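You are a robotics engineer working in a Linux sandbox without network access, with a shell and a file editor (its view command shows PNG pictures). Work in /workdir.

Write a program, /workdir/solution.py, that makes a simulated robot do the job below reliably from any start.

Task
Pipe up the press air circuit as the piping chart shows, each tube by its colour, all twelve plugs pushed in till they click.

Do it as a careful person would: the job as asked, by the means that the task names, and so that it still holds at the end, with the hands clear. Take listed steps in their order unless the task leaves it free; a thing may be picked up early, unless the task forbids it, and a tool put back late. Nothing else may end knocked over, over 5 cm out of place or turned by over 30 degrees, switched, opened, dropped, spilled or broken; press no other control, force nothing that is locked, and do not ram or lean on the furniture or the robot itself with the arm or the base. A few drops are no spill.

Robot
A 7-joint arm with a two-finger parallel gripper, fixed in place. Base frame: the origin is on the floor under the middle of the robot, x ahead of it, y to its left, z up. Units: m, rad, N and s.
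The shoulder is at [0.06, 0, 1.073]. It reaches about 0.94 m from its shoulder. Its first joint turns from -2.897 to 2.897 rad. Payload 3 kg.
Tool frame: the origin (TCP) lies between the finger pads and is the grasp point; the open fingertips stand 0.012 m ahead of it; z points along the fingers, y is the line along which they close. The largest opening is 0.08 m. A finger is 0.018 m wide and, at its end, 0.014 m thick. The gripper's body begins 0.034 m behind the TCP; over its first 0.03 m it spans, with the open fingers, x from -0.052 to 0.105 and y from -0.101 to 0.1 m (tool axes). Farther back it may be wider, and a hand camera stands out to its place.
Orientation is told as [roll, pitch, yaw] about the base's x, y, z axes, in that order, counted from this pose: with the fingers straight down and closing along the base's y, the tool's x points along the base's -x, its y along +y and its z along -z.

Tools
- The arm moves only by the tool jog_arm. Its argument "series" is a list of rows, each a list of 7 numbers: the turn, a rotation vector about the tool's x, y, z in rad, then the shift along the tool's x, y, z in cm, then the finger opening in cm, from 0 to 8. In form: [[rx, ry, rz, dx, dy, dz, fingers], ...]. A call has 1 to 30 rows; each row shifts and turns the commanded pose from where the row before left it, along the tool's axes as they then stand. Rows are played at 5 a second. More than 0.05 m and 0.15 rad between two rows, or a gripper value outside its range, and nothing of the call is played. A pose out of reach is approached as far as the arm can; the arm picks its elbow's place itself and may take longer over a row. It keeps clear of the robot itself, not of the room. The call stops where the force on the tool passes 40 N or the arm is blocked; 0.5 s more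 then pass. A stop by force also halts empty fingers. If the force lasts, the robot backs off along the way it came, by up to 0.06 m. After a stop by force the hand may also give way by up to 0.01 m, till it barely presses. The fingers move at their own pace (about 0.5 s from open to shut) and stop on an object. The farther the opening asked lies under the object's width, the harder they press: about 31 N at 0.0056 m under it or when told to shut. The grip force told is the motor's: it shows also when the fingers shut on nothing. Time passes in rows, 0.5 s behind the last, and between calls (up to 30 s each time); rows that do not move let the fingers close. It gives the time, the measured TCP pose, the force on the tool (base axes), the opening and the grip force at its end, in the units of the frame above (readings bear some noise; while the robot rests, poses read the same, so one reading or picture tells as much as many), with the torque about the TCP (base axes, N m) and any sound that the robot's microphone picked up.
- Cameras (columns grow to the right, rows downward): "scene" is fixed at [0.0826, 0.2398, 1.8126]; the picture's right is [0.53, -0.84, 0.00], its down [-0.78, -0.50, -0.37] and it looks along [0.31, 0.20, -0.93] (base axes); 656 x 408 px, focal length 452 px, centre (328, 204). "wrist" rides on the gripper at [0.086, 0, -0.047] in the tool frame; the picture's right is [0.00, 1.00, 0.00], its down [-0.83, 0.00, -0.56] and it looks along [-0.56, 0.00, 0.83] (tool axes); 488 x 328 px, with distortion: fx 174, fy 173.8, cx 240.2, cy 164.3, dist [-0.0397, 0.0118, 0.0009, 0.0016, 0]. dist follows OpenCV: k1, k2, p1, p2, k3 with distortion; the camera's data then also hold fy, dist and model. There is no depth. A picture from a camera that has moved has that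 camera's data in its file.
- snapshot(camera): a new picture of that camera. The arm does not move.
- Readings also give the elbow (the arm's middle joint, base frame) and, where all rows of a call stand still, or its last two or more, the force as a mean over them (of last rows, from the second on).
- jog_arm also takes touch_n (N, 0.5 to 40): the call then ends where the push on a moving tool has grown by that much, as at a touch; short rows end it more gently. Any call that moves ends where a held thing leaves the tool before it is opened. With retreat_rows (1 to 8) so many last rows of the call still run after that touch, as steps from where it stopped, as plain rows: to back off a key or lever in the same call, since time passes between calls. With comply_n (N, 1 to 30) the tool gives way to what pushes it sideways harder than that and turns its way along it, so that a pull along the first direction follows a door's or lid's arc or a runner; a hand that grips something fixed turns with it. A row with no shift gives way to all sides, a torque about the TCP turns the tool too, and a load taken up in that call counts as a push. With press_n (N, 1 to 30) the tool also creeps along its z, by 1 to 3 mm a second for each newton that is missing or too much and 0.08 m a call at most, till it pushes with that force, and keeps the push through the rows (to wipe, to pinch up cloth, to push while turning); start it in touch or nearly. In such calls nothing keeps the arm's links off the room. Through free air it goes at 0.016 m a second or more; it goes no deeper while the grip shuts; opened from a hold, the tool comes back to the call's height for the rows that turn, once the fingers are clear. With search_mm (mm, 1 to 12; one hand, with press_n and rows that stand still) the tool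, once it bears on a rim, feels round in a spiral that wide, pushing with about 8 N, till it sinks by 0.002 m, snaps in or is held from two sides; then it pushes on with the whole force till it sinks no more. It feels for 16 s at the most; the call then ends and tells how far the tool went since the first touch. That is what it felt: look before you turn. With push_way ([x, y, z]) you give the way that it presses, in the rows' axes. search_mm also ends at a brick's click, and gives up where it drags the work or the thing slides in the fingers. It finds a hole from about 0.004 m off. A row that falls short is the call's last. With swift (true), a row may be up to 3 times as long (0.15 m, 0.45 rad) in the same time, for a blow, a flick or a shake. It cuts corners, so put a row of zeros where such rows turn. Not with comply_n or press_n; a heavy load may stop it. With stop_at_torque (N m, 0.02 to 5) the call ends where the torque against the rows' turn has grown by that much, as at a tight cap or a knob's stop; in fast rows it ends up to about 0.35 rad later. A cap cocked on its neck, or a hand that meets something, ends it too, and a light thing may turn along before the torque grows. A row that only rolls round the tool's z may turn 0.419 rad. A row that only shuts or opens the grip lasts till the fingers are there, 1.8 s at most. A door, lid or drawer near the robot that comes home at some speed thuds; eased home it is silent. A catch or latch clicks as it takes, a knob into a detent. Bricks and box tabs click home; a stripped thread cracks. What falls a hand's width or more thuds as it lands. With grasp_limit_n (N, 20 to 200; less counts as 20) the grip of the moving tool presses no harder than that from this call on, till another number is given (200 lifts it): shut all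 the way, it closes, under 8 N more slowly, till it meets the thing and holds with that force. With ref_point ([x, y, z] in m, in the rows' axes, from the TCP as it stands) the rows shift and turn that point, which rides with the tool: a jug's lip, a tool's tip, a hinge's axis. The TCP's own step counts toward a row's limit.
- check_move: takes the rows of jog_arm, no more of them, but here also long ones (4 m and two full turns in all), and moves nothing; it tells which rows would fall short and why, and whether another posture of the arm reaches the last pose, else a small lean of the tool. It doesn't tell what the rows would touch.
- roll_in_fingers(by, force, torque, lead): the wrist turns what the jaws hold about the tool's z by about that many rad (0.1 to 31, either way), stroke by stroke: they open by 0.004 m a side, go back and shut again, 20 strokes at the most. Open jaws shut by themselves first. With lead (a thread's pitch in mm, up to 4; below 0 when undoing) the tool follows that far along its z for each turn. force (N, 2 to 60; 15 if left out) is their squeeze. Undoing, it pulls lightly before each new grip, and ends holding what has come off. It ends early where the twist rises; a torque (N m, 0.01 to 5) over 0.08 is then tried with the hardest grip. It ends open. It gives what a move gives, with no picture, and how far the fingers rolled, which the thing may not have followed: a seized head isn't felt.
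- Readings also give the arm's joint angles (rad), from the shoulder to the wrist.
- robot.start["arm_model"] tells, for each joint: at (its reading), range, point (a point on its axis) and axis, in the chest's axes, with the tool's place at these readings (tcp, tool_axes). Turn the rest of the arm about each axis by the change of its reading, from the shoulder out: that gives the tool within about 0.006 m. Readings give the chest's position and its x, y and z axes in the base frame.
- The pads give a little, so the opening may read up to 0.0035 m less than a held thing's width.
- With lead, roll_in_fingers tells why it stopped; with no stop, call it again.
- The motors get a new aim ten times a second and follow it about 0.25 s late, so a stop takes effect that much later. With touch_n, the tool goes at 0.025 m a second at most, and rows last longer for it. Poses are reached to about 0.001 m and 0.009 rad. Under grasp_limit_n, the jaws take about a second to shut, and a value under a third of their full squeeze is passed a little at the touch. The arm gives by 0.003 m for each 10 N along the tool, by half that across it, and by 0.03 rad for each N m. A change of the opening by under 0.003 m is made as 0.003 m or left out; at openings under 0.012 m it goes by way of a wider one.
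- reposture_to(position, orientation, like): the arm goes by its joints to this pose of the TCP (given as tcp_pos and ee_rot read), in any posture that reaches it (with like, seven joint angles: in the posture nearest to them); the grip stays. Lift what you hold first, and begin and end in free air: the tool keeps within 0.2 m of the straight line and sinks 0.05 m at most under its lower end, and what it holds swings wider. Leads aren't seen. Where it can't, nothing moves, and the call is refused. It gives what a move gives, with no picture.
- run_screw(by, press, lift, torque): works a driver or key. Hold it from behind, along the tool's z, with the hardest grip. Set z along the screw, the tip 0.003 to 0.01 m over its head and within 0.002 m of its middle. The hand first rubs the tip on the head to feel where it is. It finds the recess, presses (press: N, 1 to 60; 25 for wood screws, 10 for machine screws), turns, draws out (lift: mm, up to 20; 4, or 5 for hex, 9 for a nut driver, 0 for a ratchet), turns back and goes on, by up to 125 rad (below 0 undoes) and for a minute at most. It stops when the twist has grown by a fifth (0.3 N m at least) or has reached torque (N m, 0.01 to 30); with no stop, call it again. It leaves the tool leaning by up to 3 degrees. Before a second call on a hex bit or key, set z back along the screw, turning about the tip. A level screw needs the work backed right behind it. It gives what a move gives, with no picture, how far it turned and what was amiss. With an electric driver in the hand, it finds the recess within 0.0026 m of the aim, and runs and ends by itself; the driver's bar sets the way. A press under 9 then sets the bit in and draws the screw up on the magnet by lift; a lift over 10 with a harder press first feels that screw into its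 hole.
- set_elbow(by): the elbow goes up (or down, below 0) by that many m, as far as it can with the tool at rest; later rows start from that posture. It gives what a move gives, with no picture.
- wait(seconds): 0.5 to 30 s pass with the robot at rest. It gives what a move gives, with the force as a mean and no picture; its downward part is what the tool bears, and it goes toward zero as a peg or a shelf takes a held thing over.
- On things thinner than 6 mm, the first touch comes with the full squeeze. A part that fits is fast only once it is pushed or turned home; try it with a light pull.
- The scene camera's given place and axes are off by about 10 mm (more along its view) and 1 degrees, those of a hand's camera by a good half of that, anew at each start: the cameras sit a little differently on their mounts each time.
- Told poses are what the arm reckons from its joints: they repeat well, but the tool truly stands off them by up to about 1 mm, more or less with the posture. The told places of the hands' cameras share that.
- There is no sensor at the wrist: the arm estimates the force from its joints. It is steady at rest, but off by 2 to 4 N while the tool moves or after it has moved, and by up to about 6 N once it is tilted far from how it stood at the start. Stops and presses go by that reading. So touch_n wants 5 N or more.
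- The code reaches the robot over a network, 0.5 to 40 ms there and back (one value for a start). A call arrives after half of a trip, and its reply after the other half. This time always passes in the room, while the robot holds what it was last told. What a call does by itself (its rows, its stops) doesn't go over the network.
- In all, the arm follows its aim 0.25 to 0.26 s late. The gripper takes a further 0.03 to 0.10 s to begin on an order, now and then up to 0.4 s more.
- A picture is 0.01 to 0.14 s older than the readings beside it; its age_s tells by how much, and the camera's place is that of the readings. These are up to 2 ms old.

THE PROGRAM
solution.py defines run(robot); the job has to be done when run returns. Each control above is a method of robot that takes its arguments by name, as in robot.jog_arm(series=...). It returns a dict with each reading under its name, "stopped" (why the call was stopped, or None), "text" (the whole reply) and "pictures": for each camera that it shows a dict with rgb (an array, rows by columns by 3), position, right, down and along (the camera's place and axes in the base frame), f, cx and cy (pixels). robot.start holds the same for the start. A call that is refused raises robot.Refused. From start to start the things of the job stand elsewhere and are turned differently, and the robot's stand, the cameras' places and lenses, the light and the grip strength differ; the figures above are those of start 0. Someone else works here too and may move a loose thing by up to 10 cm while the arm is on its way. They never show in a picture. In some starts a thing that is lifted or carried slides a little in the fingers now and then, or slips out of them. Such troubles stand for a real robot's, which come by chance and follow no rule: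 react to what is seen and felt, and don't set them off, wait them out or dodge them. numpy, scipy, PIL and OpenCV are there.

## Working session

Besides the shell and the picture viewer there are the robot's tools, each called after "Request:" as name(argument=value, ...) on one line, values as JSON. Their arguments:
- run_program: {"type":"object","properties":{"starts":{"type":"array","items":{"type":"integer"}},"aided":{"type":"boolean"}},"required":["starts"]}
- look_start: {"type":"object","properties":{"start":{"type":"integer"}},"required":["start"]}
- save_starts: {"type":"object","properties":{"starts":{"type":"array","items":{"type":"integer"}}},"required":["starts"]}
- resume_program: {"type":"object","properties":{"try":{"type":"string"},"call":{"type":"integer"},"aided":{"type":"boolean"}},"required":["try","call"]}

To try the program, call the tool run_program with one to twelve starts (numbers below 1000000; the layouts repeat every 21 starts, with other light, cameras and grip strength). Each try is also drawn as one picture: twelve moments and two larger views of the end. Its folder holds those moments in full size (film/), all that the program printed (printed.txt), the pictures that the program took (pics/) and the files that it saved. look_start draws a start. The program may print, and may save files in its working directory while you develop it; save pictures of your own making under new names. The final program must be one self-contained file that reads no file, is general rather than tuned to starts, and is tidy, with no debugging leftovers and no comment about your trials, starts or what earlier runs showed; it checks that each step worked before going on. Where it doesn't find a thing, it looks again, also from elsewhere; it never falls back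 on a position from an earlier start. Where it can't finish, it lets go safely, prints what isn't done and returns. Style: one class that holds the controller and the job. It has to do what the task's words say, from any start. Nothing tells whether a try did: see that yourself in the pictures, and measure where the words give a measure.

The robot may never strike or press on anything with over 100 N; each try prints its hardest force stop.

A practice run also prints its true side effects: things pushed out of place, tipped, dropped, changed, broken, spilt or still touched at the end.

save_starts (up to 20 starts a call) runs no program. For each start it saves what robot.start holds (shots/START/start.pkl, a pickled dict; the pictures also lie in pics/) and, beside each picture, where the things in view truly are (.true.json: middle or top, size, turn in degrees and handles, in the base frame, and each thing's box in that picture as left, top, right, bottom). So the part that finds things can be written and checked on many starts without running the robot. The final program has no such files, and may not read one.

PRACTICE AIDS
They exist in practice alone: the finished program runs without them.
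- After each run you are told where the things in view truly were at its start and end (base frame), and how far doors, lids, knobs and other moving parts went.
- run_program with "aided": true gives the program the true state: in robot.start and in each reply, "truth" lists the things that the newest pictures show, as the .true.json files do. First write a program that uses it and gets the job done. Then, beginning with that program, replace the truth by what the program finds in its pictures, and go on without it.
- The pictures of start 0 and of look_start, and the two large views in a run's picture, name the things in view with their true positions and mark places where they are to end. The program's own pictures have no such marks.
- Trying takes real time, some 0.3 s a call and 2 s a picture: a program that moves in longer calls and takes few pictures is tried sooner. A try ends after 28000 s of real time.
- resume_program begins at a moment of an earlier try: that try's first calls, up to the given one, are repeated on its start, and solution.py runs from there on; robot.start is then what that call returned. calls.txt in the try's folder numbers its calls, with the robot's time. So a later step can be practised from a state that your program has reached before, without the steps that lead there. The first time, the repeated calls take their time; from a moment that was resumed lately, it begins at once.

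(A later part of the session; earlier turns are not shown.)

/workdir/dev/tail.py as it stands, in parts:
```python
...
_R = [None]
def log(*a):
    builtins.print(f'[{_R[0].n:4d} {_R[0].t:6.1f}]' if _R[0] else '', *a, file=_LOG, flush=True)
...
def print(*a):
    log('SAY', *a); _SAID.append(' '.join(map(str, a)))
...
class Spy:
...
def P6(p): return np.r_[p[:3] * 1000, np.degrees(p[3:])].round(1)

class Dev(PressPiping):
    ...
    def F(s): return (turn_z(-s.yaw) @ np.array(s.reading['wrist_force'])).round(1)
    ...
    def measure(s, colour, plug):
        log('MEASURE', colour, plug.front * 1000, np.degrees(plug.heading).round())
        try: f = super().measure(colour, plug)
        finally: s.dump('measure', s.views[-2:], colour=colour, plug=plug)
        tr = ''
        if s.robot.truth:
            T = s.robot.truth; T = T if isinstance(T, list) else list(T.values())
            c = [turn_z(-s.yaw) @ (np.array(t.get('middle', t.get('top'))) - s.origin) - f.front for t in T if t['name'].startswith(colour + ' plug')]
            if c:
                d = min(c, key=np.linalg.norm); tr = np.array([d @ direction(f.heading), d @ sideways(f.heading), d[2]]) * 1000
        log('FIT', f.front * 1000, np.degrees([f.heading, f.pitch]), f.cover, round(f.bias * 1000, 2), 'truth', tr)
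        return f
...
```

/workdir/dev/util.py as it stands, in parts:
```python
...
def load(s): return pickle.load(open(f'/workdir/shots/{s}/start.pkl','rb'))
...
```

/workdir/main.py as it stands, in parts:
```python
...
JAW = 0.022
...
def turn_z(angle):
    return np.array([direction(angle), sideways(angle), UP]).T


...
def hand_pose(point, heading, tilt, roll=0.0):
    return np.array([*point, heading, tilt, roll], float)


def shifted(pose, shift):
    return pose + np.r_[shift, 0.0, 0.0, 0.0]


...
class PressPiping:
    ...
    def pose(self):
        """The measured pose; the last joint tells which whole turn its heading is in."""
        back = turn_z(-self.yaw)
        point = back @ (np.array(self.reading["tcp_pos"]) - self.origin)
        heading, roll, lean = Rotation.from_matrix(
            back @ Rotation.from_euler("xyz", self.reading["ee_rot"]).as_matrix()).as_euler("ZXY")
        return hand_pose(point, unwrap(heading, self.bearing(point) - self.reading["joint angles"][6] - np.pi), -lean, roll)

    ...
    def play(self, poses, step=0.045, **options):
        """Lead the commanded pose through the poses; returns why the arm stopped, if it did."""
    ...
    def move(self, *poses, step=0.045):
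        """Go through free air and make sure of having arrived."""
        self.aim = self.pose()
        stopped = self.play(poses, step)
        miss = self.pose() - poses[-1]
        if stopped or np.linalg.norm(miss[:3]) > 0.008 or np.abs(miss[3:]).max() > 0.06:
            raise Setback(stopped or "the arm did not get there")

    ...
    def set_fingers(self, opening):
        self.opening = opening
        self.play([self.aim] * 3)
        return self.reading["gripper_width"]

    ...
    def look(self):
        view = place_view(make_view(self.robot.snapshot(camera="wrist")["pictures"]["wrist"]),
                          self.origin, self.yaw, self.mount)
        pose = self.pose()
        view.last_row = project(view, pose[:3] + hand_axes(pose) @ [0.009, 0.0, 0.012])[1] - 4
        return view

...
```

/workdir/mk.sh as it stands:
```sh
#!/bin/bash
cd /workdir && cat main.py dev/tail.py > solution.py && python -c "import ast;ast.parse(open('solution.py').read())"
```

```bash
cd /workdir && head -c 900 shots/0/pics/000_wrist.true.json; echo; head -c 600 shots/0/pics/000_scene.true.json
```

```text
{"time_s": 0.0, "things": [{"name": "yellow air tube", "centre": [0.209, 0.638, 0.744], "corners": [[0.311, 0.55, 0.747], [0.106, 0.726, 0.747], [0.106, 0.726, 0.747], [0.311, 0.55, 0.747]], "top_z": 0.747, "box": [487, 10, 495, 19]}, {"name": "yellow plug", "centre": [0.092, 0.739, 0.747], "size": [0.014, 0.014, 0.041], "yaw": -133.0, "tilt": 90, "foot_top_z": [0.74, 0.754]}, {"name": "yellow plug", "centre": [0.325, 0.538, 0.747], "size": [0.014, 0.014, 0.041], "yaw": 51.0, "tilt": 90, "foot_top_z": [0.74, 0.754], "box": [458, 17, 490, 41]}, {"name": "blue air tube", "centre": [0.338, 0.566, 0.744], "corners": [[0.298, 0.694, 0.747], [0.298, 0.694, 0.747], [0.392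, 0.443, 0.747], [0.392, 0.443, 0.747]], "top_z": 0.747, "box": [408, 25, 494, 68]}, {"name": "blue plug", "centre": [0.294, 0.712, 0.747], "size": [0.014, 0.014, 0.041], "yaw": 12.0, "tilt": 90, "foot_top_z": [0.74, 0.754]}, {
{"time_s": 0.0, "things": [{"name": "yellow air tube", "centre": [0.209, 0.638, 0.744], "corners": [[0.311, 0.55, 0.747], [0.106, 0.726, 0.747], [0.106, 0.726, 0.747], [0.311, 0.55, 0.747]], "top_z": 0.747, "box": [175, 229, 280, 263]}, {"name": "yellow plug", "centre": [0.092, 0.739, 0.747], "size": [0.014, 0.014, 0.041], "yaw": -133.0, "tilt": 90, "foot_top_z": [0.74, 0.754], "box": [158, 259, 175, 268]}, {"name": "yellow plug", "centre": [0.325, 0.538, 0.747], "size": [0.014, 0.014, 0.041], "yaw": 51.0, "tilt": 90, "foot_top_z": [0.74, 0.754], "box": [280, 225, 296, 233]}, {"name": "blue ai
```

```bash
cd /workdir && python - <<'E'
s=open('dev/tail.py').read()
s=s.replace("T = s.robot.truth; T = T if isinstance(T, list) else list(T.values())","T = s.robot.truth; T = T if isinstance(T, list) else T.get('things', [])")
s=s.replace("t.get('middle', t.get('top'))","t['centre']")
open('dev/tail.py','w').write(s)
E
./mk.sh
```

```text
(no output)
```

Request:
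run_program(starts=[1], aided=true)

```text
start 1: the program ran to its end; ended at 1008 s after 701 calls; force stops 4, the hardest at 40 N; side effects: none; picture: runs/010_start1/film.png
truly, at the start (base frame, m): yellow air tube middle [0.482, 0.428, 0.744]; yellow plug middle [0.52, 0.577, 0.747], turned 165.0 degrees; yellow plug middle [0.444, 0.279, 0.747], turned -14.0 degrees; blue air tube middle [0.409, 0.323, 0.744]; blue plug middle [0.439, 0.474, 0.747], turned -11.0 degrees; blue plug middle [0.379, 0.173, 0.747], turned 168.0 degrees; red air tube middle [0.507, 0.264, 0.744]; red plug middle [0.553, 0.41, 0.747], turned 162.0 degrees; red plug middle [0.46, 0.118, 0.747], turned -17.0 degrees; green air tube middle [0.402, -0.135, 0.744]; green plug middle [0.394, 0.019, 0.747], turned 3.0 degrees; green plug middle [0.409, -0.288, 0.747], turned -178.0 degrees; black air tube middle [0.567, -0.214, 0.744]; black plug middle [0.553, -0.061, 0.747], turned 7.0 degrees; black plug middle [0.576, -0.367, 0.747], turned -179.0 degrees; white air tube middle [0.583, -0.067, 0.747]
truly, at the end (base frame, m): yellow air tube middle [0.592, 0.312, 0.77]; yellow plug middle [0.671, 0.245, 0.776], turned 78.0 degrees; yellow plug middle [0.67, 0.37, 0.776], turned 95.0 degrees; blue air tube middle [0.59, 0.176, 0.769]; blue plug middle [0.67, 0.131, 0.776], turned 30.0 degrees; blue plug middle [0.671, 0.209, 0.776], turned 88.0 degrees; red air tube middle [0.596, 0.36, 0.767]; red plug middle [0.67, 0.281, 0.776], turned 65.0 degrees; red plug middle [0.671, 0.43, 0.776], turned 94.0 degrees; green air tube middle [0.603, -0.114, 0.767]; green plug middle [0.671, -0.209, 0.776], turned 75.0 degrees; green plug middle [0.671, -0.025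, 0.776], turned 95.0 degrees; black air tube middle [0.59, -0.103, 0.774]; black plug middle [0.67, -0.061, 0.776], turned 91.0 degrees; black plug middle [0.671, -0.15, 0.776], turned 90.0 degrees; white air tube middle [0.589, 0.054, 0.768]
seated 12 calls 701 t 1008 cpu 25 the white plug did not go into manifold TRAY; putting it back|the black plug did not go into tray cylinder IN; putting it back|the black plug did not go into tray cylinder IN; putting it back|drawing the black tube away from the blocks|the black plug did not go into tray cylinder IN; putting it back|the green plug did not go into tray cylinder OUT; putting it back|the black plug did not go into tray cylinder IN; putting it back|the black plug did not go into tray cylinder IN; putting it back
```

View /workdir/runs/010_start1/film.png

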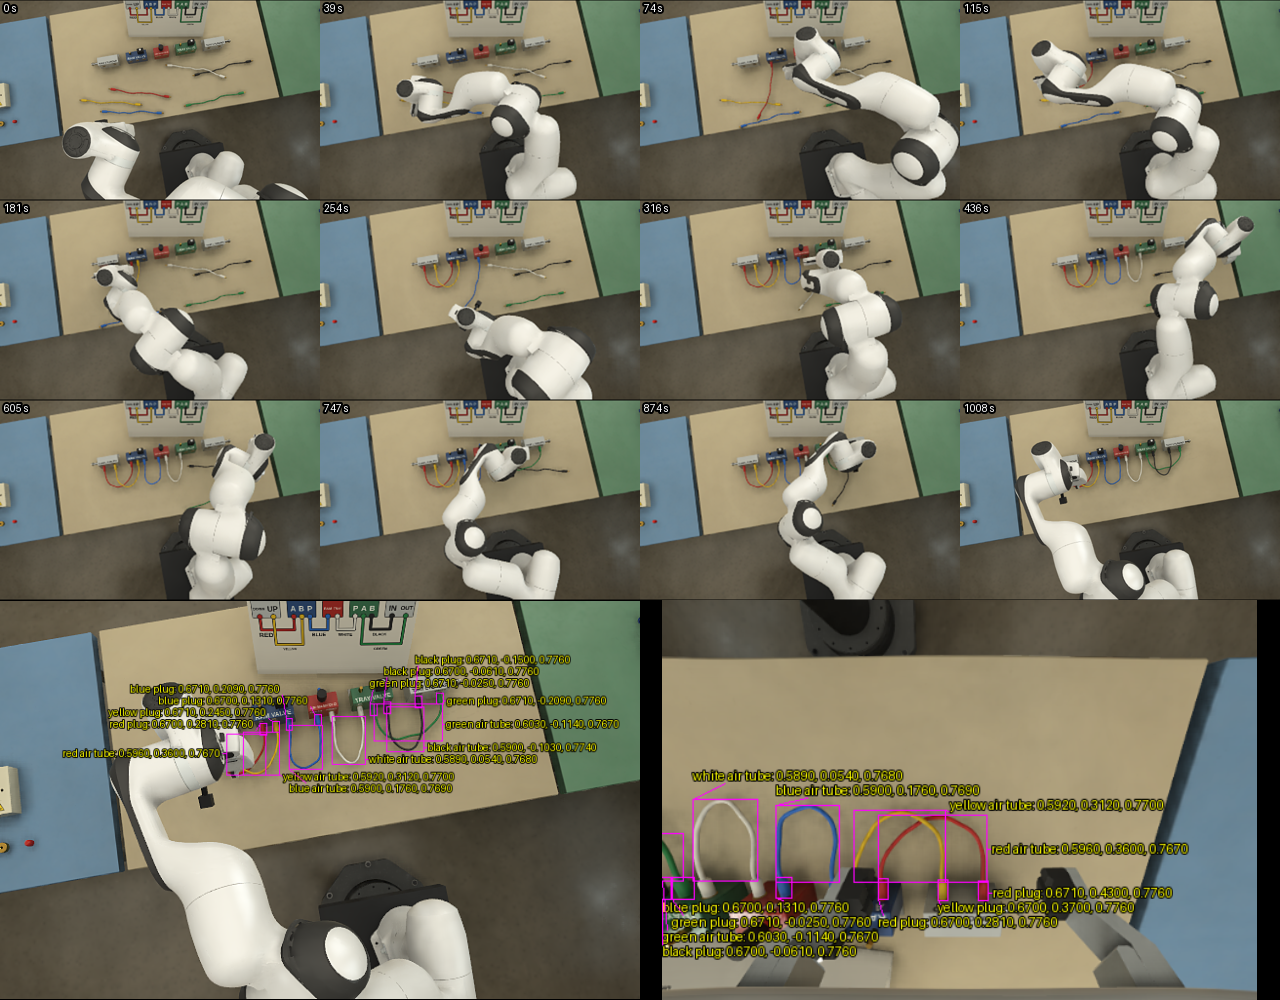

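```bash
cd /workdir/runs/010_start1 && grep -v -E "SURVEY|MAP" log.txt | cut -c1-200 | head -150
```

```text
[  23   26.0] CAL True [679.61 110.14 740.02] 0.06929830930399226 [-11.48   3.32  -0.19  -0.45  -0.34  -4.91]
[  29   34.4] MEASURE red [-121.29  308.41    7.  ] 72.0
[  33   40.6] FIT [-122.83  307.07    7.  ] [72.38  0.  ] 186 0.04 truth [-7.76  1.12 -0.02]
[  35   44.2] LOWER [-128.3  289.9   11.8   72.4   18.9    0. ] [ 0.3 -0.8  2.6  0.  -0.2  0. ] [-0.6 -1.5  0.5] stopped in row 6: the force on the tool changed by as much as was asked; the commanded 
[  36   45.6] HELD [-128.   289.1   14.4   72.4   18.7    0. ] [-26.69   0.    16.82] 18.7 0.0129 27.9
[  38   54.7] INSERT [-30.7 171.   43.4   0.   18.7   0. ] [-14.7   0.    0.4  -0.3   0.3   0.2] [-1.2  0.6  0.7] 0.0129
[  42   58.1]  tap [3.  1.2] depth 0.07 [3.5 0.5] [ 0.19 -0.29  0.27] [-6.3  0.4  0.1] 0.0129
[  47   63.0]  tap [-0.5  -0.05] depth 5.56 [-0.41 -0.8 ] [ 0.11 -0.4  -0.16] [-6.7 -1.2  0.3] 0.0129
[  50   65.6] HEARD snap
[  51   66.3] INSERTED True [13.2 -0.3 -2.   0.1 -0.7 -0.3] [-10.7  -3.   -1.2] 0.0129
[  51   66.3] SAY red plug clicked into ram valve A
[  59   76.8] MEASURE red [-291.71  295.05    7.  ] 144.0
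[  63   84.7] FIT [-291.3   294.13    7.56] [144.51  -3.24] 179 0.05 truth [-7.77  0.51  0.42]
[  65   87.9] LOWER [-277.4  284.2   11.5  144.5   15.7    0. ] [ 0.8 -0.9  2.5 -0.3 -0.1  0. ] [-1.1 -1.1  0.3] stopped in row 6: the force on the tool changed by as much as was asked; the commanded 
[  66   89.2] HELD [-276.7  283.3   14.   144.2   15.5    0. ] [-27.18  -0.    14.92] 18.8 0.0126 28.2
[  67   95.1] INSERT [-30.5 320.   41.4   0.   18.8   0. ] [-14.8   1.1   0.1   0.4   0.   -0.1] [-0.2 -0.5 -0.1] 0.0129
[  72   99.3]  tap [2.84 0.6 ] depth 0.81 [3.2 0.4] [ 0.01 -0.09 -0.11] [-7.9 -2.6  1.5] 0.0126
[  74  102.0]  tap [-0.61 -1.3 ] depth 1.21 [ 0.4 -1.5] [-0.11 -0.15 -0.11] [-7.9 -3.1  0.4] 0.0126
[  78  106.1]  tap [-1.31 -0.55] depth 5.01 [-0.51  0.4 ] [-0.05  0.02 -0.11] [-7.3 -1.6  3. ] 0.0129
[  81  108.8] HEARD snap
[  82  109.5] INSERTED True [13.2 -0.6  0.5 -0.1 -0.1  0.4] [-5.3  1.6  2.8] 0.0129
[  82  109.5] SAY red plug clicked into ram cylinder DOWN
[  90  119.5] MEASURE yellow [-155.51  477.74    7.  ] 78.0
[  94  126.7] FIT [-156.48  473.43    7.  ] [75.55  0.  ] 103 -0.26 truth [-6.81  0.9  -0.02]
[  96  130.3] LOWER [-161.   456.    11.8   75.6   18.9    0. ] [-0.1  0.8  2.9 -0.1  0.3  0. ] [ 0.3 -1.4  0.6] stopped in row 5: the force on the tool changed by as much as was asked; the commanded 
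[  97  131.7] HELD [-161.1  456.8   14.7   75.5   19.2    0. ] [-25.13  -0.    16.88] 19.2 0.0129 27.8
[  99  142.1] INSERT [-29.3 135.   43.7   0.   19.2   0. ] [-13.6  -0.4   1.8  -0.2   0.2  -0.4] [ 1.2 -1.6 -0.8] 0.0126
[ 103  145.5]  tap [2.69 1.23] depth -0.26 [3.  1.1] [ 0.37 -0.11  0.11] [-11.3  -2.9   0.9] 0.0129
[ 109  151.2]  tap [-0.56 -0.62] depth 6.84 [-0.31 -1.3 ] [ 0.22 -0.    0.  ] [-10.1  -3.2   2.8] 0.0129
[ 110  152.1] HEARD snap
[ 111  152.8] INSERTED True [11.5 -0.5 -1.3  0.2 -0.1  0. ] [-9.7 -2.9  2.8] 0.0129
[ 111  152.8] SAY yellow plug clicked into ram valve B
[ 119  163.0] MEASURE yellow [-277.92  274.03    7.  ] 138.0
[ 123  170.8] FIT [-278.32  273.89    7.  ] [137.57   0.  ] 121 -0.44 truth [-8.3   0.14 -0.02]
[ 125  174.1] LOWER [-265.   261.8   11.8  137.6   18.9    0. ] [ 0.9 -0.4  2.7 -0.3 -0.2  0.1] [ 0.5 -0.6 -1.2] stopped in row 6: the force on the tool passed its limit at 40 N (the readings are from
[ 126  175.4] HELD [-264.1  261.3   14.5  137.2   18.7    0. ] [-26.97   0.    17.02] 18.7 0.0129 27.9
[ 127  180.9] INSERT [-31.  260.   43.5   0.   18.7   0. ] [-13.5   0.4  -0.2   0.3   0.   -0.2] [ 0.3 -1.1  0.2] 0.0129
[ 131  184.3]  tap [2.64 1.1 ] depth 0.61 [2.8 1.4] [-0.51  0.06  0.22] [-6.2  0.6 -0.3] 0.0129
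[ 137  189.9]  tap [-0.41 -1.3 ] depth 7.60 [-0.31 -0.5 ] [-0.49  0.11  0.27] [-9.3 -1.6  2.3] 0.0129
[ 138  190.9] HEARD snap
[ 139  191.6] INSERTED True [11.3 -0.4 -0.5 -0.5  0.1  0.2] [-10.1  -2.4   3.4] 0.0129
[ 139  191.6] SAY yellow plug clicked into ram cylinder UP
[ 147  201.4] MEASURE blue [-318.49  390.74    7.  ] 102.0
[ 151  208.5] FIT [-317.61  388.64    7.  ] [98.38  0.  ] 195 -0.17 truth [-7.53 -0.36 -0.02]
[ 153  212.0] LOWER [-315.   370.8   11.8   98.4   18.9    0. ] [ 0.8 -0.4  2.8 -0.2  0.   0.3] [ 0.6 -0.5  0.4] stopped in row 6: the force on the tool changed by as much as was asked; the commanded 
[ 154  213.3] HELD [-314.3  370.4   14.6   98.2   18.9    0.3] [-26.39   0.    17.06] 18.9 0.0129 28.1
[ 156  223.9] INSERT [-30.5  21.   43.6   0.   18.9   0. ] [-15.3  -0.6  -0.9  -0.6   0.1   0.3] [ 0.3 -1.2  1. ] 0.0129
[ 160  227.4]  tap [2.63 1.18] depth 0.41 [2.9 0.7] [ 0.43 -0.23 -0.22] [-8.9  0.7  1.8] 0.0129
[ 166  233.0]  tap [-0.52 -0.27] depth 7.20 [-0.31 -0.5 ] [ 0.53 -0.23 -0.27] [-7.5 -0.6 -0.1] 0.0129
[ 170  236.1] HEARD snap
[ 171  236.8] INSERTED True [14.9 -0.1 -2.1  0.4 -0.3 -0.3] [-4.8 -1.9 -4.3] 0.0129
[ 171  236.8] SAY blue plug clicked into manifold RAM
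[ 179  247.2] MEASURE blue [-278.92  160.03    7.  ] 138.0
[ 183  255.0] FIT [-279.62  160.31    7.  ] [137.49   0.  ] 169 0.07 truth [-8.02 -0.42 -0.02]
[ 185  258.5] LOWER [-266.4  148.1   11.8  137.5   18.9    0. ] [ 0.5  0.2  2.6  0.  -0.4  0.1] [ 0.1 -1.5  0.5] stopped in row 6: the force on the tool changed by as much as was asked; the commanded 
[ 186  259.9] HELD [-265.8  148.5   14.4  137.5   18.5    0.1] [-26.25   0.    16.57] 18.5 0.0129 27.6
[ 187  265.2] INSERT [-30.2  99.   43.4   0.   18.5   0. ] [-13.5   0.   -0.9   0.2  -0.1   0.1] [-0.4 -0.4 -0.8] 0.0129
[ 191  268.7]  tap [2.67 0.97] depth 0.66 [2.6 1. ] [-0.41 -0.34  0.  ] [-6.8 -1.2  1. ] 0.0129
[ 193  271.3]  tap [-0.18 -1.03] depth 0.56 [-0.2 -2. ] [-0.39 -0.52 -0.11] [-7.9 -2.6  0.4] 0.0129
[ 199  276.9]  tap [-0.21  0.17] depth 6.76 [-0.21 -0.  ] [-0.3 -0.4  0. ] [-9.3 -0.3  1.3] 0.0129
[ 202  279.4] HEARD snap
[ 203  280.1] INSERTED True [12.6  0.1 -0.2 -0.2 -0.4 -0. ] [-6.8  0.4  1.2] 0.0129
[ 203  280.1] SAY blue plug clicked into ram valve P
[ 211  290.9] MEASURE white [-167.   -321.39    7.  ] 240.0
[ 215  297.9] FIT [-167.24 -321.58    7.  ] [240.59   0.  ] 112 -0.25 truth 
[ 217  301.5] LOWER [-158.4 -305.9   11.8 -119.4   18.9    0. ] [ 0.5  0.2  2.6  0.3 -0.1  0.3] [ 0.5 -0.5 -0.8] stopped in row 6: the force on the tool changed by as much as was asked; the commanded 
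[ 218  302.8] HELD [-158.7 -305.5   14.5 -119.1   18.8    0.3] [-26.14   0.    16.8 ] 18.8 0.0129 27.6
[ 220  311.3] INSERT [-30.2 -99.   43.5   0.   18.8   0. ] [-13.5  -0.3  -0.3  -0.   -0.1   0.1] [-1.1 -1.4  0.6] 0.0129
[ 224  314.8]  tap [2.73 1.09] depth 0.03 [2.4 0.6] [-0.15 -0.29  0.11] [-9.3 -0.5  2.2] 0.0129
[ 229  319.6]  tap [ 0.08 -0.51] depth 5.23 [ 0.09 -0.2 ] [-0.03 -0.11  0.11] [-6.8  1.   5. ] 0.0129
[ 232  322.2] HEARD snap
[ 233  323.0] INSERTED True [12.  -0.3 -0.8 -0.2 -0.5  0.1] [-5.8 -1.5  2.8] 0.0129
[ 233  323.0] SAY white plug clicked into tray valve P
[ 241  333.3] MEASURE white [-275.92   46.03    7.  ] 138.0
[ 245  341.1] FIT [-275.67   45.19    6.65] [136.52  -3.25] 121 -0.33 truth 
[ 247  344.5] LOWER [-263.1   33.3   11.5  136.5   15.7    0. ] [ 0.2 -0.6  2.7 -0.1 -0.1  0.1] [-0.6  0.8 -0.1] stopped in row 6: the force on the tool changed by as much as was asked; the commanded 
[ 248  345.8] HELD [-263.    32.7   14.2  136.4   15.6    0.1] [-26.5   -0.    15.92] 18.8 0.0129 27.6
[ 249  351.1] INSERT [-30.2 -21.   42.5   0.   18.8   0. ] [-13.8   1.6  -0.4   0.2   0.2   0. ] [ 0.3 -0.8 -0.9] 0.0126
[ 253  354.6]  tap [2.72 1.1 ] depth -0.31 [2.2  1.07] [-0.32 -0.55  0.11] [-5.8 -0.6  0.5] 0.0126
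[ 259  360.2]  tap [ 0.27 -0.97] depth 5.69 [-0.01 -0.83] [-0.32 -0.61  0.11] [-11.3  -2.    3.6] 0.0126
[ 265  365.1] STOPPED stopped in row 1: the force on the tool passed its limit at 40 N (the readings are from after the stop); the commanded pose is now the measured one
[ 266  365.9] INSERTED False [13.6 -0.5 -1.9 -0.2 -0.8  0.3] [-0.2 -1.6  0.8] 0.0129
[ 266  365.9] SAY the white plug did not go into manifold TRAY; putting it back
[ 269  373.8] LOWER [-263.    32.7   17.2  136.4   15.6    0.1] [ 0.3  0.7 -0.1  0.3 -0.3 -0.1] [ 0.3 -0.  -1.2] None
[ 277  386.5] MEASURE white [-266.03   36.92    7.  ] 132.0
[ 281  394.7] FIT [-265.41   36.42    7.  ] [128.67   0.  ] 114 -0.28 truth 
[ 283  398.9] LOWER [-254.2   22.4   11.8  128.7   18.9    0. ] [ 0.9 -0.3  2.7  0.1  0.1  0.1] [-1.  -1.2  0.3] stopped in row 6: the force on the tool passed its limit at 40 N (the readings are from
[ 284  400.2] HELD [-253.3   22.1   14.5  128.8   19.     0.1] [-26.66   0.    17.11] 19.0 0.0129 28.1
[ 285  405.1] INSERT [-30.8 -21.   43.5   0.   19.    0. ] [-13.9   0.3   0.2   0.3   0.2   0.2] [-0.7 -0.8 -1.6] 0.0129
[ 289  408.6]  tap [2.72 1.1 ] depth 0.05 [2.3 0.6] [-0.24 -0.23 -0.49] [-10.8  -1.9  -1.4] 0.0129
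[ 295  414.2]  tap [ 0.17 -0.5 ] depth 6.84 [-0.31 -1.2 ] [-0.2  -0.23 -0.38] [-8.2 -0.1  0.1] 0.0129
[ 299  417.3] HEARD snap
[ 300  418.1] INSERTED True [15.1 -0.1 -2.7 -0.2 -0.1 -0.4] [-7.8 -0.8 -1.7] 0.0126
[ 300  418.1] SAY white plug clicked into manifold TRAY
[ 308  428.6] MEASURE black [-101.75 -487.93    7.  ] 276.0
[ 312  435.9] FIT [-104.25 -485.47    7.  ] [271.11   0.  ] 100 -0.14 truth [-8.46  0.22 -0.02]
[ 314  439.4] LOWER [-104.6 -467.5   11.8  -88.9   18.9    0. ] [ 0.1 -0.   2.6 -0.1  0.2 -0.2] [-2.2  0.5 -1.5] stopped in row 6: the force on the tool changed by as much as was asked; the commanded 
[ 315  440.7] HELD [-104.5 -467.6   14.4  -89.    19.1   -0.2] [-25.81  -0.    16.74] 19.1 0.0129 28.0
[ 317  448.8] INSERT [ -29.9 -260.    43.4    0.    19.1    0. ] [-14.7  -0.8  -0.3   0.1   0.3   0.1] [ 0.8 -0.5 -0.4] 0.0129
[ 321  452.2]  tap [2.74 0.9 ] depth -0.06 [3.6 0.2] [ 0.23 -0.57  0.22] [-7.1  0.   0.3] 0.0129
[ 325  456.3]  tap [-1.11 -0.3 ] depth 4.03 [-0.61 -0.2 ] [-0.03 -0.4   0.11] [-6.6 -1.4 -0.4] 0.0126
[ 333  462.6] INSERTED False [17.7 -0.3 -0.8  0.  -0.7  0.2] [-8.2 -0.1  2.4] 0.0126
[ 333  462.6] SAY the black plug did not go into tray cylinder IN; putting it back
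[ 337  472.8] LOWER [-104.5 -467.6   17.4  -89.    19.1   -0.2] [ 0.2  1.1 -0.6 -0.1 -0.1 -0.2] [-1.8 -0.9 -1.5] None
[ 345  484.5] MEASURE black [-105. -477.    7.] 270.0
[ 349  492.2] FIT [-104.39 -474.52    7.  ] [270.36   0.  ] 112 -0.08 truth [-8.5   0.27 -0.02]
[ 351  495.7] LOWER [-104.5 -456.5   11.8  -89.6   18.9    0. ] [ 0.2  0.4  2.6  0.2 -0.2  0.1] [ 1.  -0.   1.6] stopped in row 6: the force on the tool changed by as much as was asked; the commanded 
[ 352  497.0] HELD [-104.3 -456.1   14.4  -89.4   18.7    0.1] [-26.44  -0.    16.73] 18.7 0.0129 27.9
[ 354  504.9] INSERT [ -30.4 -260.    43.4    0.    18.7    0. ] [-14.3   0.4  -0.9  -0.    0.   -0.2] [-0.6 -0.9 -1.6] 0.0126
[ 358  508.3]  tap [2.74 0.9 ] depth -0.02 [2. 1.] [-0.14 -0.29 -0.22] [-8.6  0.1  1.4] 0.0129
[ 364  514.0]  tap [ 0.49 -1.1 ] depth 6.38 [-0.21 -0.7 ] [-0.24 -0.17 -0.16] [-8.6 -1.   1.4] 0.0126
[ 372  520.0] INSERTED False [16.6 -0.4 -0.9 -0.3 -0.3 -0.2] [-6.  -0.4  1.3] 0.0129
[ 372  520.0] SAY the black plug did not go into tray cylinder IN; putting it back
[ 376  530.5] LOWER [-104.3 -456.1   17.4  -89.4   18.7    0.1] [-0.3  0.   0.2  0.3 -0.2  0. ] [-3.1  1.1 -1.4] None
[ 384  542.3] SAY drawing the black tube away from the blocks
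[ 386  550.1] LOWER [ -87.  -401.9   12.3    0.    18.9    0. ] [-0.9  0.4  2.1 -0.1  0.3  0.1] [ 0.2 -0.8  0.1] stopped in row 7: the force on the tool changed by as much as was asked; the commanded 
[ 395  563.1] MEASURE black [-158.25 -463.93    7.  ] 264.0
[ 399  570.5] FIT [-160.08 -462.37    4.95] [257.73  -4.95] 96 -0.08 truth [-8.64  0.08  2.04]
[ 401  573.8] LOWER [-156.4 -445.5   11.3 -102.3   14.     0. ] [ 0.6  0.   2.6  0.1  0.  -0.2] [-0.3 -1.  -0.6] stopped in row 6: the force on the tool changed by as much as was asked; the commanded 
[ 402  575.1] HELD [-156.3 -445.5   13.9 -102.2   14.    -0.2] [-26.03  -0.    16.76] 18.9 0.0129 27.6
[ 404  583.2] INSERT [ -30.1 -260.    43.4    0.    18.9    0. ] [-13.7  -0.7   1.    0.    0.1   0. ] [ 0.5 -0.9 -0.3] 0.0129
[ 408  586.6]  tap [2.74 0.9 ] depth 0.23 [2.9  0.48] [ 0.05 -0.14  0.  ] [-5.8  0.5  0.6] 0.0129
[ 413  591.5]  tap [-0.41 -0.58] depth 5.73 [-0.11 -2.32] [-0.18 -0.31  0.  ] [-8.1  0.3  0.9] 0.0129
[ 421  597.8] INSERTED False [17.2 -0.4 -1.8 -0.1 -0.4  0. ] [-8.1 -0.6 -0.1] 0.0126
[ 421  597.8] SAY the black plug did not go into tray cylinder IN; putting it back
[ 425  608.7] LOWER [-156.3 -445.5   16.9 -102.2   14.    -0.2] [ 0.3  0.2 -0.7  0.2  0.  -0.1] [ 0.5  0.4 -1.7] None
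[ 433  620.4] MEASURE green [-269.75 -407.93    7.  ] 276.0
[ 437  627.3] FIT [-269.78 -405.67    7.  ] [272.91   0.  ] 195 -0.09 truth [-7.86  0.08 -0.02]
[ 439  631.5] LOWER [-270.7 -387.7   11.8  -87.1   18.9    0. ] [-0.2 -0.2  2.5 -0.1  0.2  0. ] [-0.4  0.7  0.6] stopped in row 6: the force on the tool changed by as much as was asked; the commanded 
[ 440  632.8] HELD [-270.9 -387.9   14.3  -87.2   19.1    0. ] [-25.77   0.    16.62] 19.1 0.0129 27.8
[ 442  641.0] INSERT [ -29.8 -320.    43.3    0.    19.1    0. ] [-12.8   0.7   0.6   0.    0.    0.2] [ 0.6 -1.1 -0.3] 0.0129
[ 446  645.2]  tap [2.74 0.9 ] depth -0.31 [ 2.  -0.4] [-0.01 -0.29  0.16] [-9.3 -0.8  0.3] 0.0129
[ 452  650.9]  tap [0.49 0.3 ] depth 6.29 [-0.31 -1.  ] [-0.03 -0.17  0.27] [-7.9 -2.2 -0.1] 0.0129
[ 460  656.9] INSERTED False [17.6 -0.4 -0.7 -0.1 -0.5  0.3] [-8.7 -1.1  0.6] 0.0129
[ 460  656.9] SAY the green plug did not go into tray cylinder OUT; putting it back
[ 464  666.7] LOWER [-270.9 -387.9   17.3  -87.2   19.1    0. ] [-1.  -0.2  0.4  0.   0.   0.1] [-0.7  0.  -0.8] None
[ 472  678.2] MEASURE green [-284.  -75.    7.] 90.0
[ 476  685.6] FIT [-284.94  -74.08    7.  ] [92.33  0.  ] 143 -0.07 truth [-7.72  0.09 -0.02]
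[ 478  688.8] LOWER [-284.2  -92.1   11.8   92.3   18.9    0. ] [ 0.1 -0.2  2.6  0.2  0.   0.1] [-0.3 -1.1 -0.2] stopped in row 5: the force on the tool passed its limit at 40 N (the readings are from
[ 479  690.1] HELD [-284.1  -92.3   14.4   92.6   18.8    0.1] [-26.25  -0.    16.73] 18.8 0.0129 27.7
[ 481  700.4] INSERT [ -30.2 -320.    43.4    0.    18.8    0. ] [-13.9  -0.4  -0.9  -0.3   0.3   0.1] [-0.2 -0.3 -1.4] 0.0129
[ 484  703.1]  tap [2.74 0.9 ] depth -0.96 [2.6 1.1] [ 0.21 -0.52  0.16] [-5.9  1.  -0.7] 0.0129
[ 489  708.0]  tap [-0.11 -1.2 ] depth 4.74 [-0.51 -0.8 ] [ 0.   -0.4   0.22] [-4.5 -1.  -1.3] 0.0129
[ 491  709.9] HEARD snap
[ 492  710.6] INSERTED True [12.1 -0.5 -1.3 -0.  -0.5  0.2] [-5.8 -1.2 -2. ] 0.0129
[ 492  710.6] SAY green plug clicked into tray cylinder OUT
[ 500  721.0] MEASURE green [-277.92 -175.97    7.  ] 138.0
[ 504  728.3] FIT [-276.13 -177.71    7.  ] [136.28   0.  ] 168 -0.06 truth [-8.08 -0.66 -0.02]
[ 506  731.8] LOWER [-263.1 -190.1   11.8  136.3   18.9    0. ] [ 0.2  0.1  2.7  0.3 -0.1 -0.2] [ 0.   0.5 -1.6] stopped in row 6: the force on the tool changed by as much as was asked; the commanded 
[ 507  733.1] HELD [-262.9 -190.    14.5  136.6   18.9   -0.2] [-26.01   0.    16.79] 18.9 0.0129 28.0
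```

```bash
cd /workdir/runs/010_start1 && grep -v -E "SURVEY|MAP|LOWER|MEASURE" log.txt | cut -c1-160 | tail -42; sed -n 318,336p calls.txt | cut -c1-260; ls | head -80 | tr '\n' ' '
```

```text
[ 554  799.0]  tap [ 0.82 -2.39] depth 1.86 [ 0.69 -2.08] [-0.07 -0.11  0.  ] [-4.9 -2.   0.7] 0.0126
[ 556  801.7]  tap [-1.15 -2.01] depth 1.96 [-0.81 -2.28] [-0.03 -0.11  0.11] [-6.2  1.8 -0.5] 0.0126
[ 558  804.4]  tap [-0.21  1.36] depth 1.86 [-0.41  1.92] [-0.07 -0.11  0.  ] [-5.4 -1.6  0.3] 0.0126
[ 560  807.1]  tap [-1.67 -1.6 ] depth 2.15 [-1.71 -1.88] [ 0.08 -0.11  0.11] [-5.3  1.4 -1. ] 0.0126
[ 562  809.8]  tap [0.55 1.09] depth 2.16 [0.79 1.72] [-0.03 -0.11  0.11] [-6.3  2.3  0.3] 0.0126
[ 565  813.2]  tap [ 0.09 -4.16] depth 2.66 [-0.31 -4.18] [ 0.05 -0.22  0.  ] [-9.3  0.8 -0.1] 0.0126
[ 573  819.7] INSERTED False [18.4 -0.4 -6.2 -0.  -0.3  0.1] [-7.2 -0.2 -4.7] 0.0126
[ 573  819.7] SAY the black plug did not go into tray cylinder IN; putting it back
[ 589  849.5] FIT [-152.05 -439.8     5.44] [258.16  -4.34] 103 -0.08 truth [-8.06  0.26  1.54]
[ 592  854.2] HELD [-147.9 -422.6   13.7 -101.7   14.6    0. ] [-26.41  -0.    16.34] 18.9 0.0126 28.2
[ 594  862.1] INSERT [ -30.3 -260.    42.9    0.    18.9    0. ] [-13.1   0.3   0.   -0.4   0.1  -0.1] [ 0.8 -1.8 -1.3] 0.0126
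[ 597  864.8]  tap [2.71 0.97] depth -0.84 [2.6 1.1] [ 0.18 -0.16 -0.11] [-6.8  0.3 -0.5] 0.0126
[ 599  867.5]  tap [-0.14 -1.13] depth -0.24 [-0.7 -0.9] [ 0.12 -0.04 -0.11] [-4.1 -0.9  0.3] 0.0126
[ 603  871.6]  tap [ 0.43 -2.2 ] depth 3.36 [-0.41 -1.7 ] [ 0.07 -0.21 -0.11] [-6.2 -0.1 -1.8] 0.0129
[ 611  877.9] INSERTED False [16.7 -0.7 -0.8  0.1 -0.3 -0.3] [-6.4 -1.1  1. ] 0.0129
[ 611  877.9] SAY the black plug did not go into tray cylinder IN; putting it back
[ 627  906.3] FIT [-145.19 -431.1     2.14] [256.76  -5.1 ] 130 0.94 truth [-10.56   0.66   5.85]
[ 630  911.0] HELD [-141.1 -413.    14.1 -103.2   13.8    0.2] [-26.54   0.    19.92] 18.9 0.0129 28.0
[ 632  918.9] INSERT [ -31.6 -260.    46.2    0.    18.9    0. ] [-14.1  -0.6  -1.3  -0.    0.1  -0.2] [ 0.7 -0.3 -0.8] 0.0129
[ 637  923.0]  tap [2.71 0.97] depth 2.14 [2.89 0.54] [ 0.08 -0.41  0.11] [-5.3  0.9  1. ] 0.0129
[ 639  925.7]  tap [-0.44 -0.56] depth 2.34 [-0.41 -1.46] [-0.03 -0.52  0.11] [-6.9  1.4  0.4] 0.0129
[ 641  928.4]  tap [-0.33  0.51] depth 2.14 [-0.21  0.24] [ 0.06 -0.52  0.05] [-9.7  2.6  0.8] 0.0129
[ 643  931.1]  tap [-0.11 -2.08] depth 2.34 [-0.11 -2.36] [-0.03 -0.52  0.11] [-9.7  0.5 -1.3] 0.0129
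[ 645  933.7]  tap [ 0.47 -0.43] depth 2.34 [ 0.49 -0.06] [-0.07 -0.52  0.  ] [-8.9  0.2  0.7] 0.0129
[ 647  936.4]  tap [-1.28 -0.66] depth 2.44 [-1.01  0.04] [-0.03 -0.41  0.11] [-10.9  -0.4   0.2] 0.0129
[ 649  939.1]  tap [ 0.55 -2.03] depth 2.64 [ 0.49 -1.86] [-0.03 -0.41  0.11] [-10.5   0.4  -0.7] 0.0129
[ 651  941.7]  tap [-1.52 -1.78] depth 2.54 [-1.91 -1.16] [-0.15 -0.41  0.11] [-7.9 -1.5  1. ] 0.0129
[ 653  944.4]  tap [-0.74 -3.51] depth 2.54 [-0.21 -2.76] [ 0.08 -0.41  0.11] [-9.8  2.8  0.1] 0.0129
[ 655  947.1]  tap [-0.54  0.82] depth 2.34 [-0.41  1.34] [-0.03 -0.52  0.11] [-8.7  0.7 -0.5] 0.0129
[ 657  949.8]  tap [-1.69 -3.31] depth 2.44 [-1.11 -1.76] [-0.15 -0.41  0.11] [-10.7   1.3   0.9] 0.0129
[ 663  955.4]  tap [-1.21 -5.  ] depth 8.74 [-0.71 -4.66] [ 0.02 -0.58  0.11] [-10.1   0.8  -1.8] 0.0129
[ 665  957.0] HEARD snap
[ 666  957.8] INSERTED True [14.4 -0.6 -4.6 -0.  -0.6  0.1] [-6.5  1.9 -3.1] 0.0129
[ 666  957.8] SAY black plug clicked into tray cylinder IN
[ 678  976.6] FIT [-306.98 -188.21    7.  ] [159.3   0. ] 108 0.24 truth [-3.14 -0.59 -0.02]
[ 681  981.2] HELD [-289.8 -194.7   14.3  159.1   18.9   -0.1] [-26.32   0.    16.71] 18.9 0.0129 27.3
[ 682  987.4] INSERT [ -30.3 -171.    43.3    0.    18.9    0. ] [-14.3   1.4  -0.2   0.4  -0.1  -0.1] [ 1.  -0.9 -1.1] 0.0129
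[ 685  990.1]  tap [2.68 0.68] depth -4.50 [2.5 0.2] [ 0.03 -0.52 -0.05] [-18.4   1.9   0.5] 0.0129
[ 690  995.0]  tap [-0.07 -0.77] depth 1.00 [-0.61  0.  ] [-0.11 -0.23 -0.11] [-7.3  0.4  0.5] 0.0129
[ 692  996.8] HEARD snap
[ 693  997.6] INSERTED True [ 6.6 -0.7 -0.2 -0.  -0.2 -0.2] [-7.2  0.5  0.9] 0.0129
[ 693  997.6] SAY black plug clicked into tray valve B
318 448.8 s snapshot
319 450.3 s jog_arm
320 451.4 s jog_arm
321 452.2 s jog_arm
322 453.7 s jog_arm
323 454.9 s jog_arm
324 455.6 s jog_arm
325 456.3 s jog_arm
326 457.5 s jog_arm
327 458.2 s jog_arm
328 458.9 s jog_arm
329 459.7 s jog_arm
330 460.4 s jog_arm
331 461.1 s jog_arm
332 461.9 s jog_arm
333 462.6 s jog_arm
334 463.3 s jog_arm
335 469.9 s jog_arm
336 471.2 s jog_arm
calls.txt film film.png hand_0039.pkl hand_0068.pkl hand_0100.pkl hand_0128.pkl hand_0157.pkl hand_0188.pkl hand_0221.pkl hand_0250.pkl hand_0286.pkl hand_0318.pkl hand_0355.pkl hand_0405.pkl hand_0443.pkl hand_0482.pkl hand_0509.pkl hand_0538.pkl hand_0595.pkl hand_0633.pkl hand_0683.pkl log.txt map_0029.png map_0059.png map_0090.png map_0119.png map_0147.png map_0179.png map_0211.png map_0241.png map_0277.png map_0308.png map_0345.png map_0384.png map_0395.png map_0433.png map_0472.png map_0500.png map_0528.png map_0585.png map_0623.png map_0674.png map_0701.png measure_0033.pkl measure_0063.pkl measure_0094.pkl measure_0123.pkl measure_0151.pkl measure_0183.pkl measure_0215.pkl measure_0245.pkl measure_0281.pkl measure_0312.pkl measure_0349.pkl measure_0399.pkl measure_0437.pkl measure_0476.pkl measure_0504.pkl measure_0532.pkl measure_0589.pkl measure_0627.pkl measure_0678.pkl pics printed.txt solution.py state_0023.pkl state_0053.pkl state_0084.pkl state_0113.pkl state_0141.pkl state_0173.pkl state_0205.pkl state_0235.pkl state_0271.pkl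 state_0302.pkl state_0339.pkl state_0378.pkl state_0389.pkl state_0427.pkl 
```

```bash
cd /workdir && cat > mk.sh <<'E'
#!/bin/bash
cd /workdir && cat main.py dev/tail.py $1 > solution.py && python -c "import ast;ast.parse(open('solution.py').read())"
E
cat > dev/e1.py <<'E'

def run(robot):
    spy = Spy(robot); _R[0] = spy
    s = Dev(spy); vars(s).update(pickle.load(open('/workdir/runs/010_start1/state_0302.pkl', 'rb'))); s.opening = 0; s.aim = s.pose()
    square = hand_pose([-0.0299, -0.26, 0.0434], 0, np.radians(19.1))
    def rep(t=''): log(t, (s.aim - square)[0].round(4) * 1000, P6(s.pose() - square), s.F(), (turn_z(-s.yaw) @ s.reading['ft_torque']), s.reading['gripper_width'], s.reading['gripper_force'])
    s.reading = s.robot.wait(seconds=0.5); rep()
    s.look()
    base = s.pose()
    s.aim = shifted(base, [0.0023, 0, 0])
    for i in range(14):
        s.play([shifted(s.aim, [0.0015, 0, 0])]); rep()
        if s.clicked: break
    s.look()
    s.reading = s.robot.wait(seconds=2); rep()
    s.play([shifted(s.aim, [s.pose()[0] - s.aim[0], 0, 0])]); rep()
    s.set_fingers(JAW); rep(); s.look()
    s.aim = s.pose(); s.play([shifted(s.aim, [-0.004, 0, 0.03])]); s.look()
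    s.move(hand_pose([-0.07, -0.20, 0.07], -1.2, 0.1)); s.look()
    builtins.print(open('log.txt').read())
E
./mk.sh dev/e1.py
```

```text
(no output)
```

Request:
resume_program(try="010_start1", call=325, aided=true)

```text
start 1: the program ran to its end; ended at 476 s after 25 calls; force stops 3, the hardest at 40 N; side effects: none; picture: runs/011_start1/film.png
truly, at the start (base frame, m): yellow air tube middle [0.482, 0.428, 0.744]; yellow plug middle [0.52, 0.577, 0.747], turned 165.0 degrees; yellow plug middle [0.444, 0.279, 0.747], turned -14.0 degrees; blue air tube middle [0.409, 0.323, 0.744]; blue plug middle [0.439, 0.474, 0.747], turned -11.0 degrees; blue plug middle [0.379, 0.173, 0.747], turned 168.0 degrees; red air tube middle [0.507, 0.264, 0.744]; red plug middle [0.553, 0.41, 0.747], turned 162.0 degrees; red plug middle [0.46, 0.118, 0.747], turned -17.0 degrees; green air tube middle [0.402, -0.135, 0.744]; green plug middle [0.394, 0.019, 0.747], turned 3.0 degrees; green plug middle [0.409, -0.288, 0.747], turned -178.0 degrees; black air tube middle [0.567, -0.214, 0.744]; black plug middle [0.553, -0.061, 0.747], turned 7.0 degrees; black plug middle [0.576, -0.367, 0.747], turned -179.0 degrees; white air tube middle [0.583, -0.067, 0.747]
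truly, at the end (base frame, m): yellow air tube middle [0.592, 0.312, 0.77]; yellow plug middle [0.671, 0.245, 0.776], turned 78.0 degrees; yellow plug middle [0.67, 0.37, 0.776], turned 95.0 degrees; blue air tube middle [0.59, 0.176, 0.769]; blue plug middle [0.67, 0.131, 0.776], turned 30.0 degrees; blue plug middle [0.671, 0.209, 0.776], turned 88.0 degrees; red air tube middle [0.596, 0.36, 0.767]; red plug middle [0.67, 0.281, 0.776], turned 65.0 degrees; red plug middle [0.671, 0.43, 0.776], turned 94.0 degrees; green air tube middle [0.402, -0.135, 0.744]; green plug middle [0.409, -0.288, 0.747], turned -178.0 degrees; black air tube middle [0.528, -0.098, 0.754]; black plug middle [0.666, -0.15, 0.775], turned -168.0 degrees; white air tube middle [0.589, 0.054, 0.768]; white plug middle [0.67, 0.089, 0.775], turned -88.0 degrees; white plug middle [0.671, 0.011, 0.776], turned -90.0 degrees
[   1  457.4]  4.1000000000000005 [ 4.5 -0.5 -0.4  0.1 -0.4  0.2] [-6.1 -0.3 -1.3] [-0.23 -0.02  0.  ] 0.0126 28.2
[   3  458.1]  8.3 [ 6.3 -0.6 -0.3  0.1 -0.4  0.1] [-5.6 -0.7 -0.7] [-0.4  -0.07 -0.01] 0.0126 28.1
[   4  458.9]  9.799999999999999 [ 7.1 -0.4 -0.3  0.  -0.4  0.2] [-8.8 -0.9 -0.4] [-0.38 -0.02 -0.07] 0.0126 28.1
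[   5  459.6]  11.299999999999999 [ 7.3 -0.4 -0.4  0.  -0.5  0.2] [-9.6  0.   0.4] [-0.35 -0.02 -0.03] 0.0126 28.3
[   6  460.4]  12.8 [ 7.8 -0.4 -1.   0.  -0.7  0.3] [-14.8   0.7   1.3] [-0.37  0.04 -0.05] 0.0126 27.7
[   7  461.1]  14.3 [ 8.  -0.4 -1.1  0.  -0.7  0.3] [-15.8   1.3   2.6] [-0.34  0.02  0.01] 0.0126 27.9
[   8  461.8]  15.8 [ 8.8 -0.6 -1.   0.1 -0.9  0.3] [-20.    2.    2.4] [-0.34  0.08  0.  ] 0.0126 27.5
[   9  462.6]  17.3 [ 9.3 -0.3 -1.2  0.  -1.   0.3] [-22.2   1.4   2. ] [-0.41  0.15 -0.1 ] 0.0126 28.3
[  10  463.3]  18.8 [ 9.8 -0.3 -1.3  0.1 -1.   0.3] [-23.    1.3   3. ] [-0.4   0.18 -0.05] 0.0126 27.7
[  11  464.0]  20.299999999999997 [11.2 -0.5 -1.2  0.1 -1.1  0.3] [-23.7   1.8   3.5] [-0.37  0.21  0.04] 0.0126 28.2
[  12  464.8]  21.8 [13.  -0.6 -0.9  0.  -1.1  0.3] [-24.5   1.9   3.7] [-0.36  0.25 -0.03] 0.0129 27.4
[  13  465.5]  23.3 [15.  -0.6 -0.8  0.  -1.   0.3] [-23.5   1.6   4.7] [-0.26  0.18  0.04] 0.0129 28.4
[  14  466.2]  24.8 [17.3 -0.6 -0.8  0.  -0.9  0.3] [-22.1   0.7   5.5] [-0.2   0.25  0.1 ] 0.0129 27.8
[  15  467.0]  26.3 [17.7 -0.6 -0.8 -0.  -1.   0.3] [-24.8   0.7   5.1] [-0.2   0.18  0.  ] 0.0129 28.0
[  16  467.7]  27.799999999999997 [17.8 -0.6 -0.8 -0.1 -1.1  0.3] [-28.6   1.4   6. ] [-0.21  0.19 -0.01] 0.0129 27.9
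[  18  470.3]  27.799999999999997 [17.8 -0.6 -0.8  0.  -1.1  0.3] [-28.6   1.3   6. ] [-0.2   0.21  0.  ] 0.0129 27.5
[  19  471.0]  17.8 [17.6 -0.6 -0.8 -0.  -0.5  0.2] [ 1.7 -2.9 -0.5] [-0.16  0.03 -0.08] 0.0126 28.0
[  20  472.3]  17.8 [16.8 -0.2 -0.6 -0.  -0.4  0.2] [-1.  -1.1  0.4] [-0.12 -0.15  0.01] 0.0216 0.1
```

```bash
cd /workdir/runs/011_start1 && ls pics && python - <<'E'
import cv2,glob,numpy as np
f=sorted(glob.glob('pics/*wrist.png'))[-5:]
im=[cv2.resize(cv2.imread(x)[60:300,100:380],None,fx=2.2,fy=2.2,interpolation=cv2.INTER_CUBIC) for x in f]
im.append(np.zeros_like(im[0]))
cv2.imwrite('/workdir/v/a.png',np.vstack([np.hstack(im[:3]),np.hstack(im[3:6])]))
E
```

```text
368_wrist.json
368_wrist.png
384_wrist.json
384_wrist.png
388_wrist.json
388_wrist.png
390_wrist.json
390_wrist.png
392_wrist.json
392_wrist.png
```

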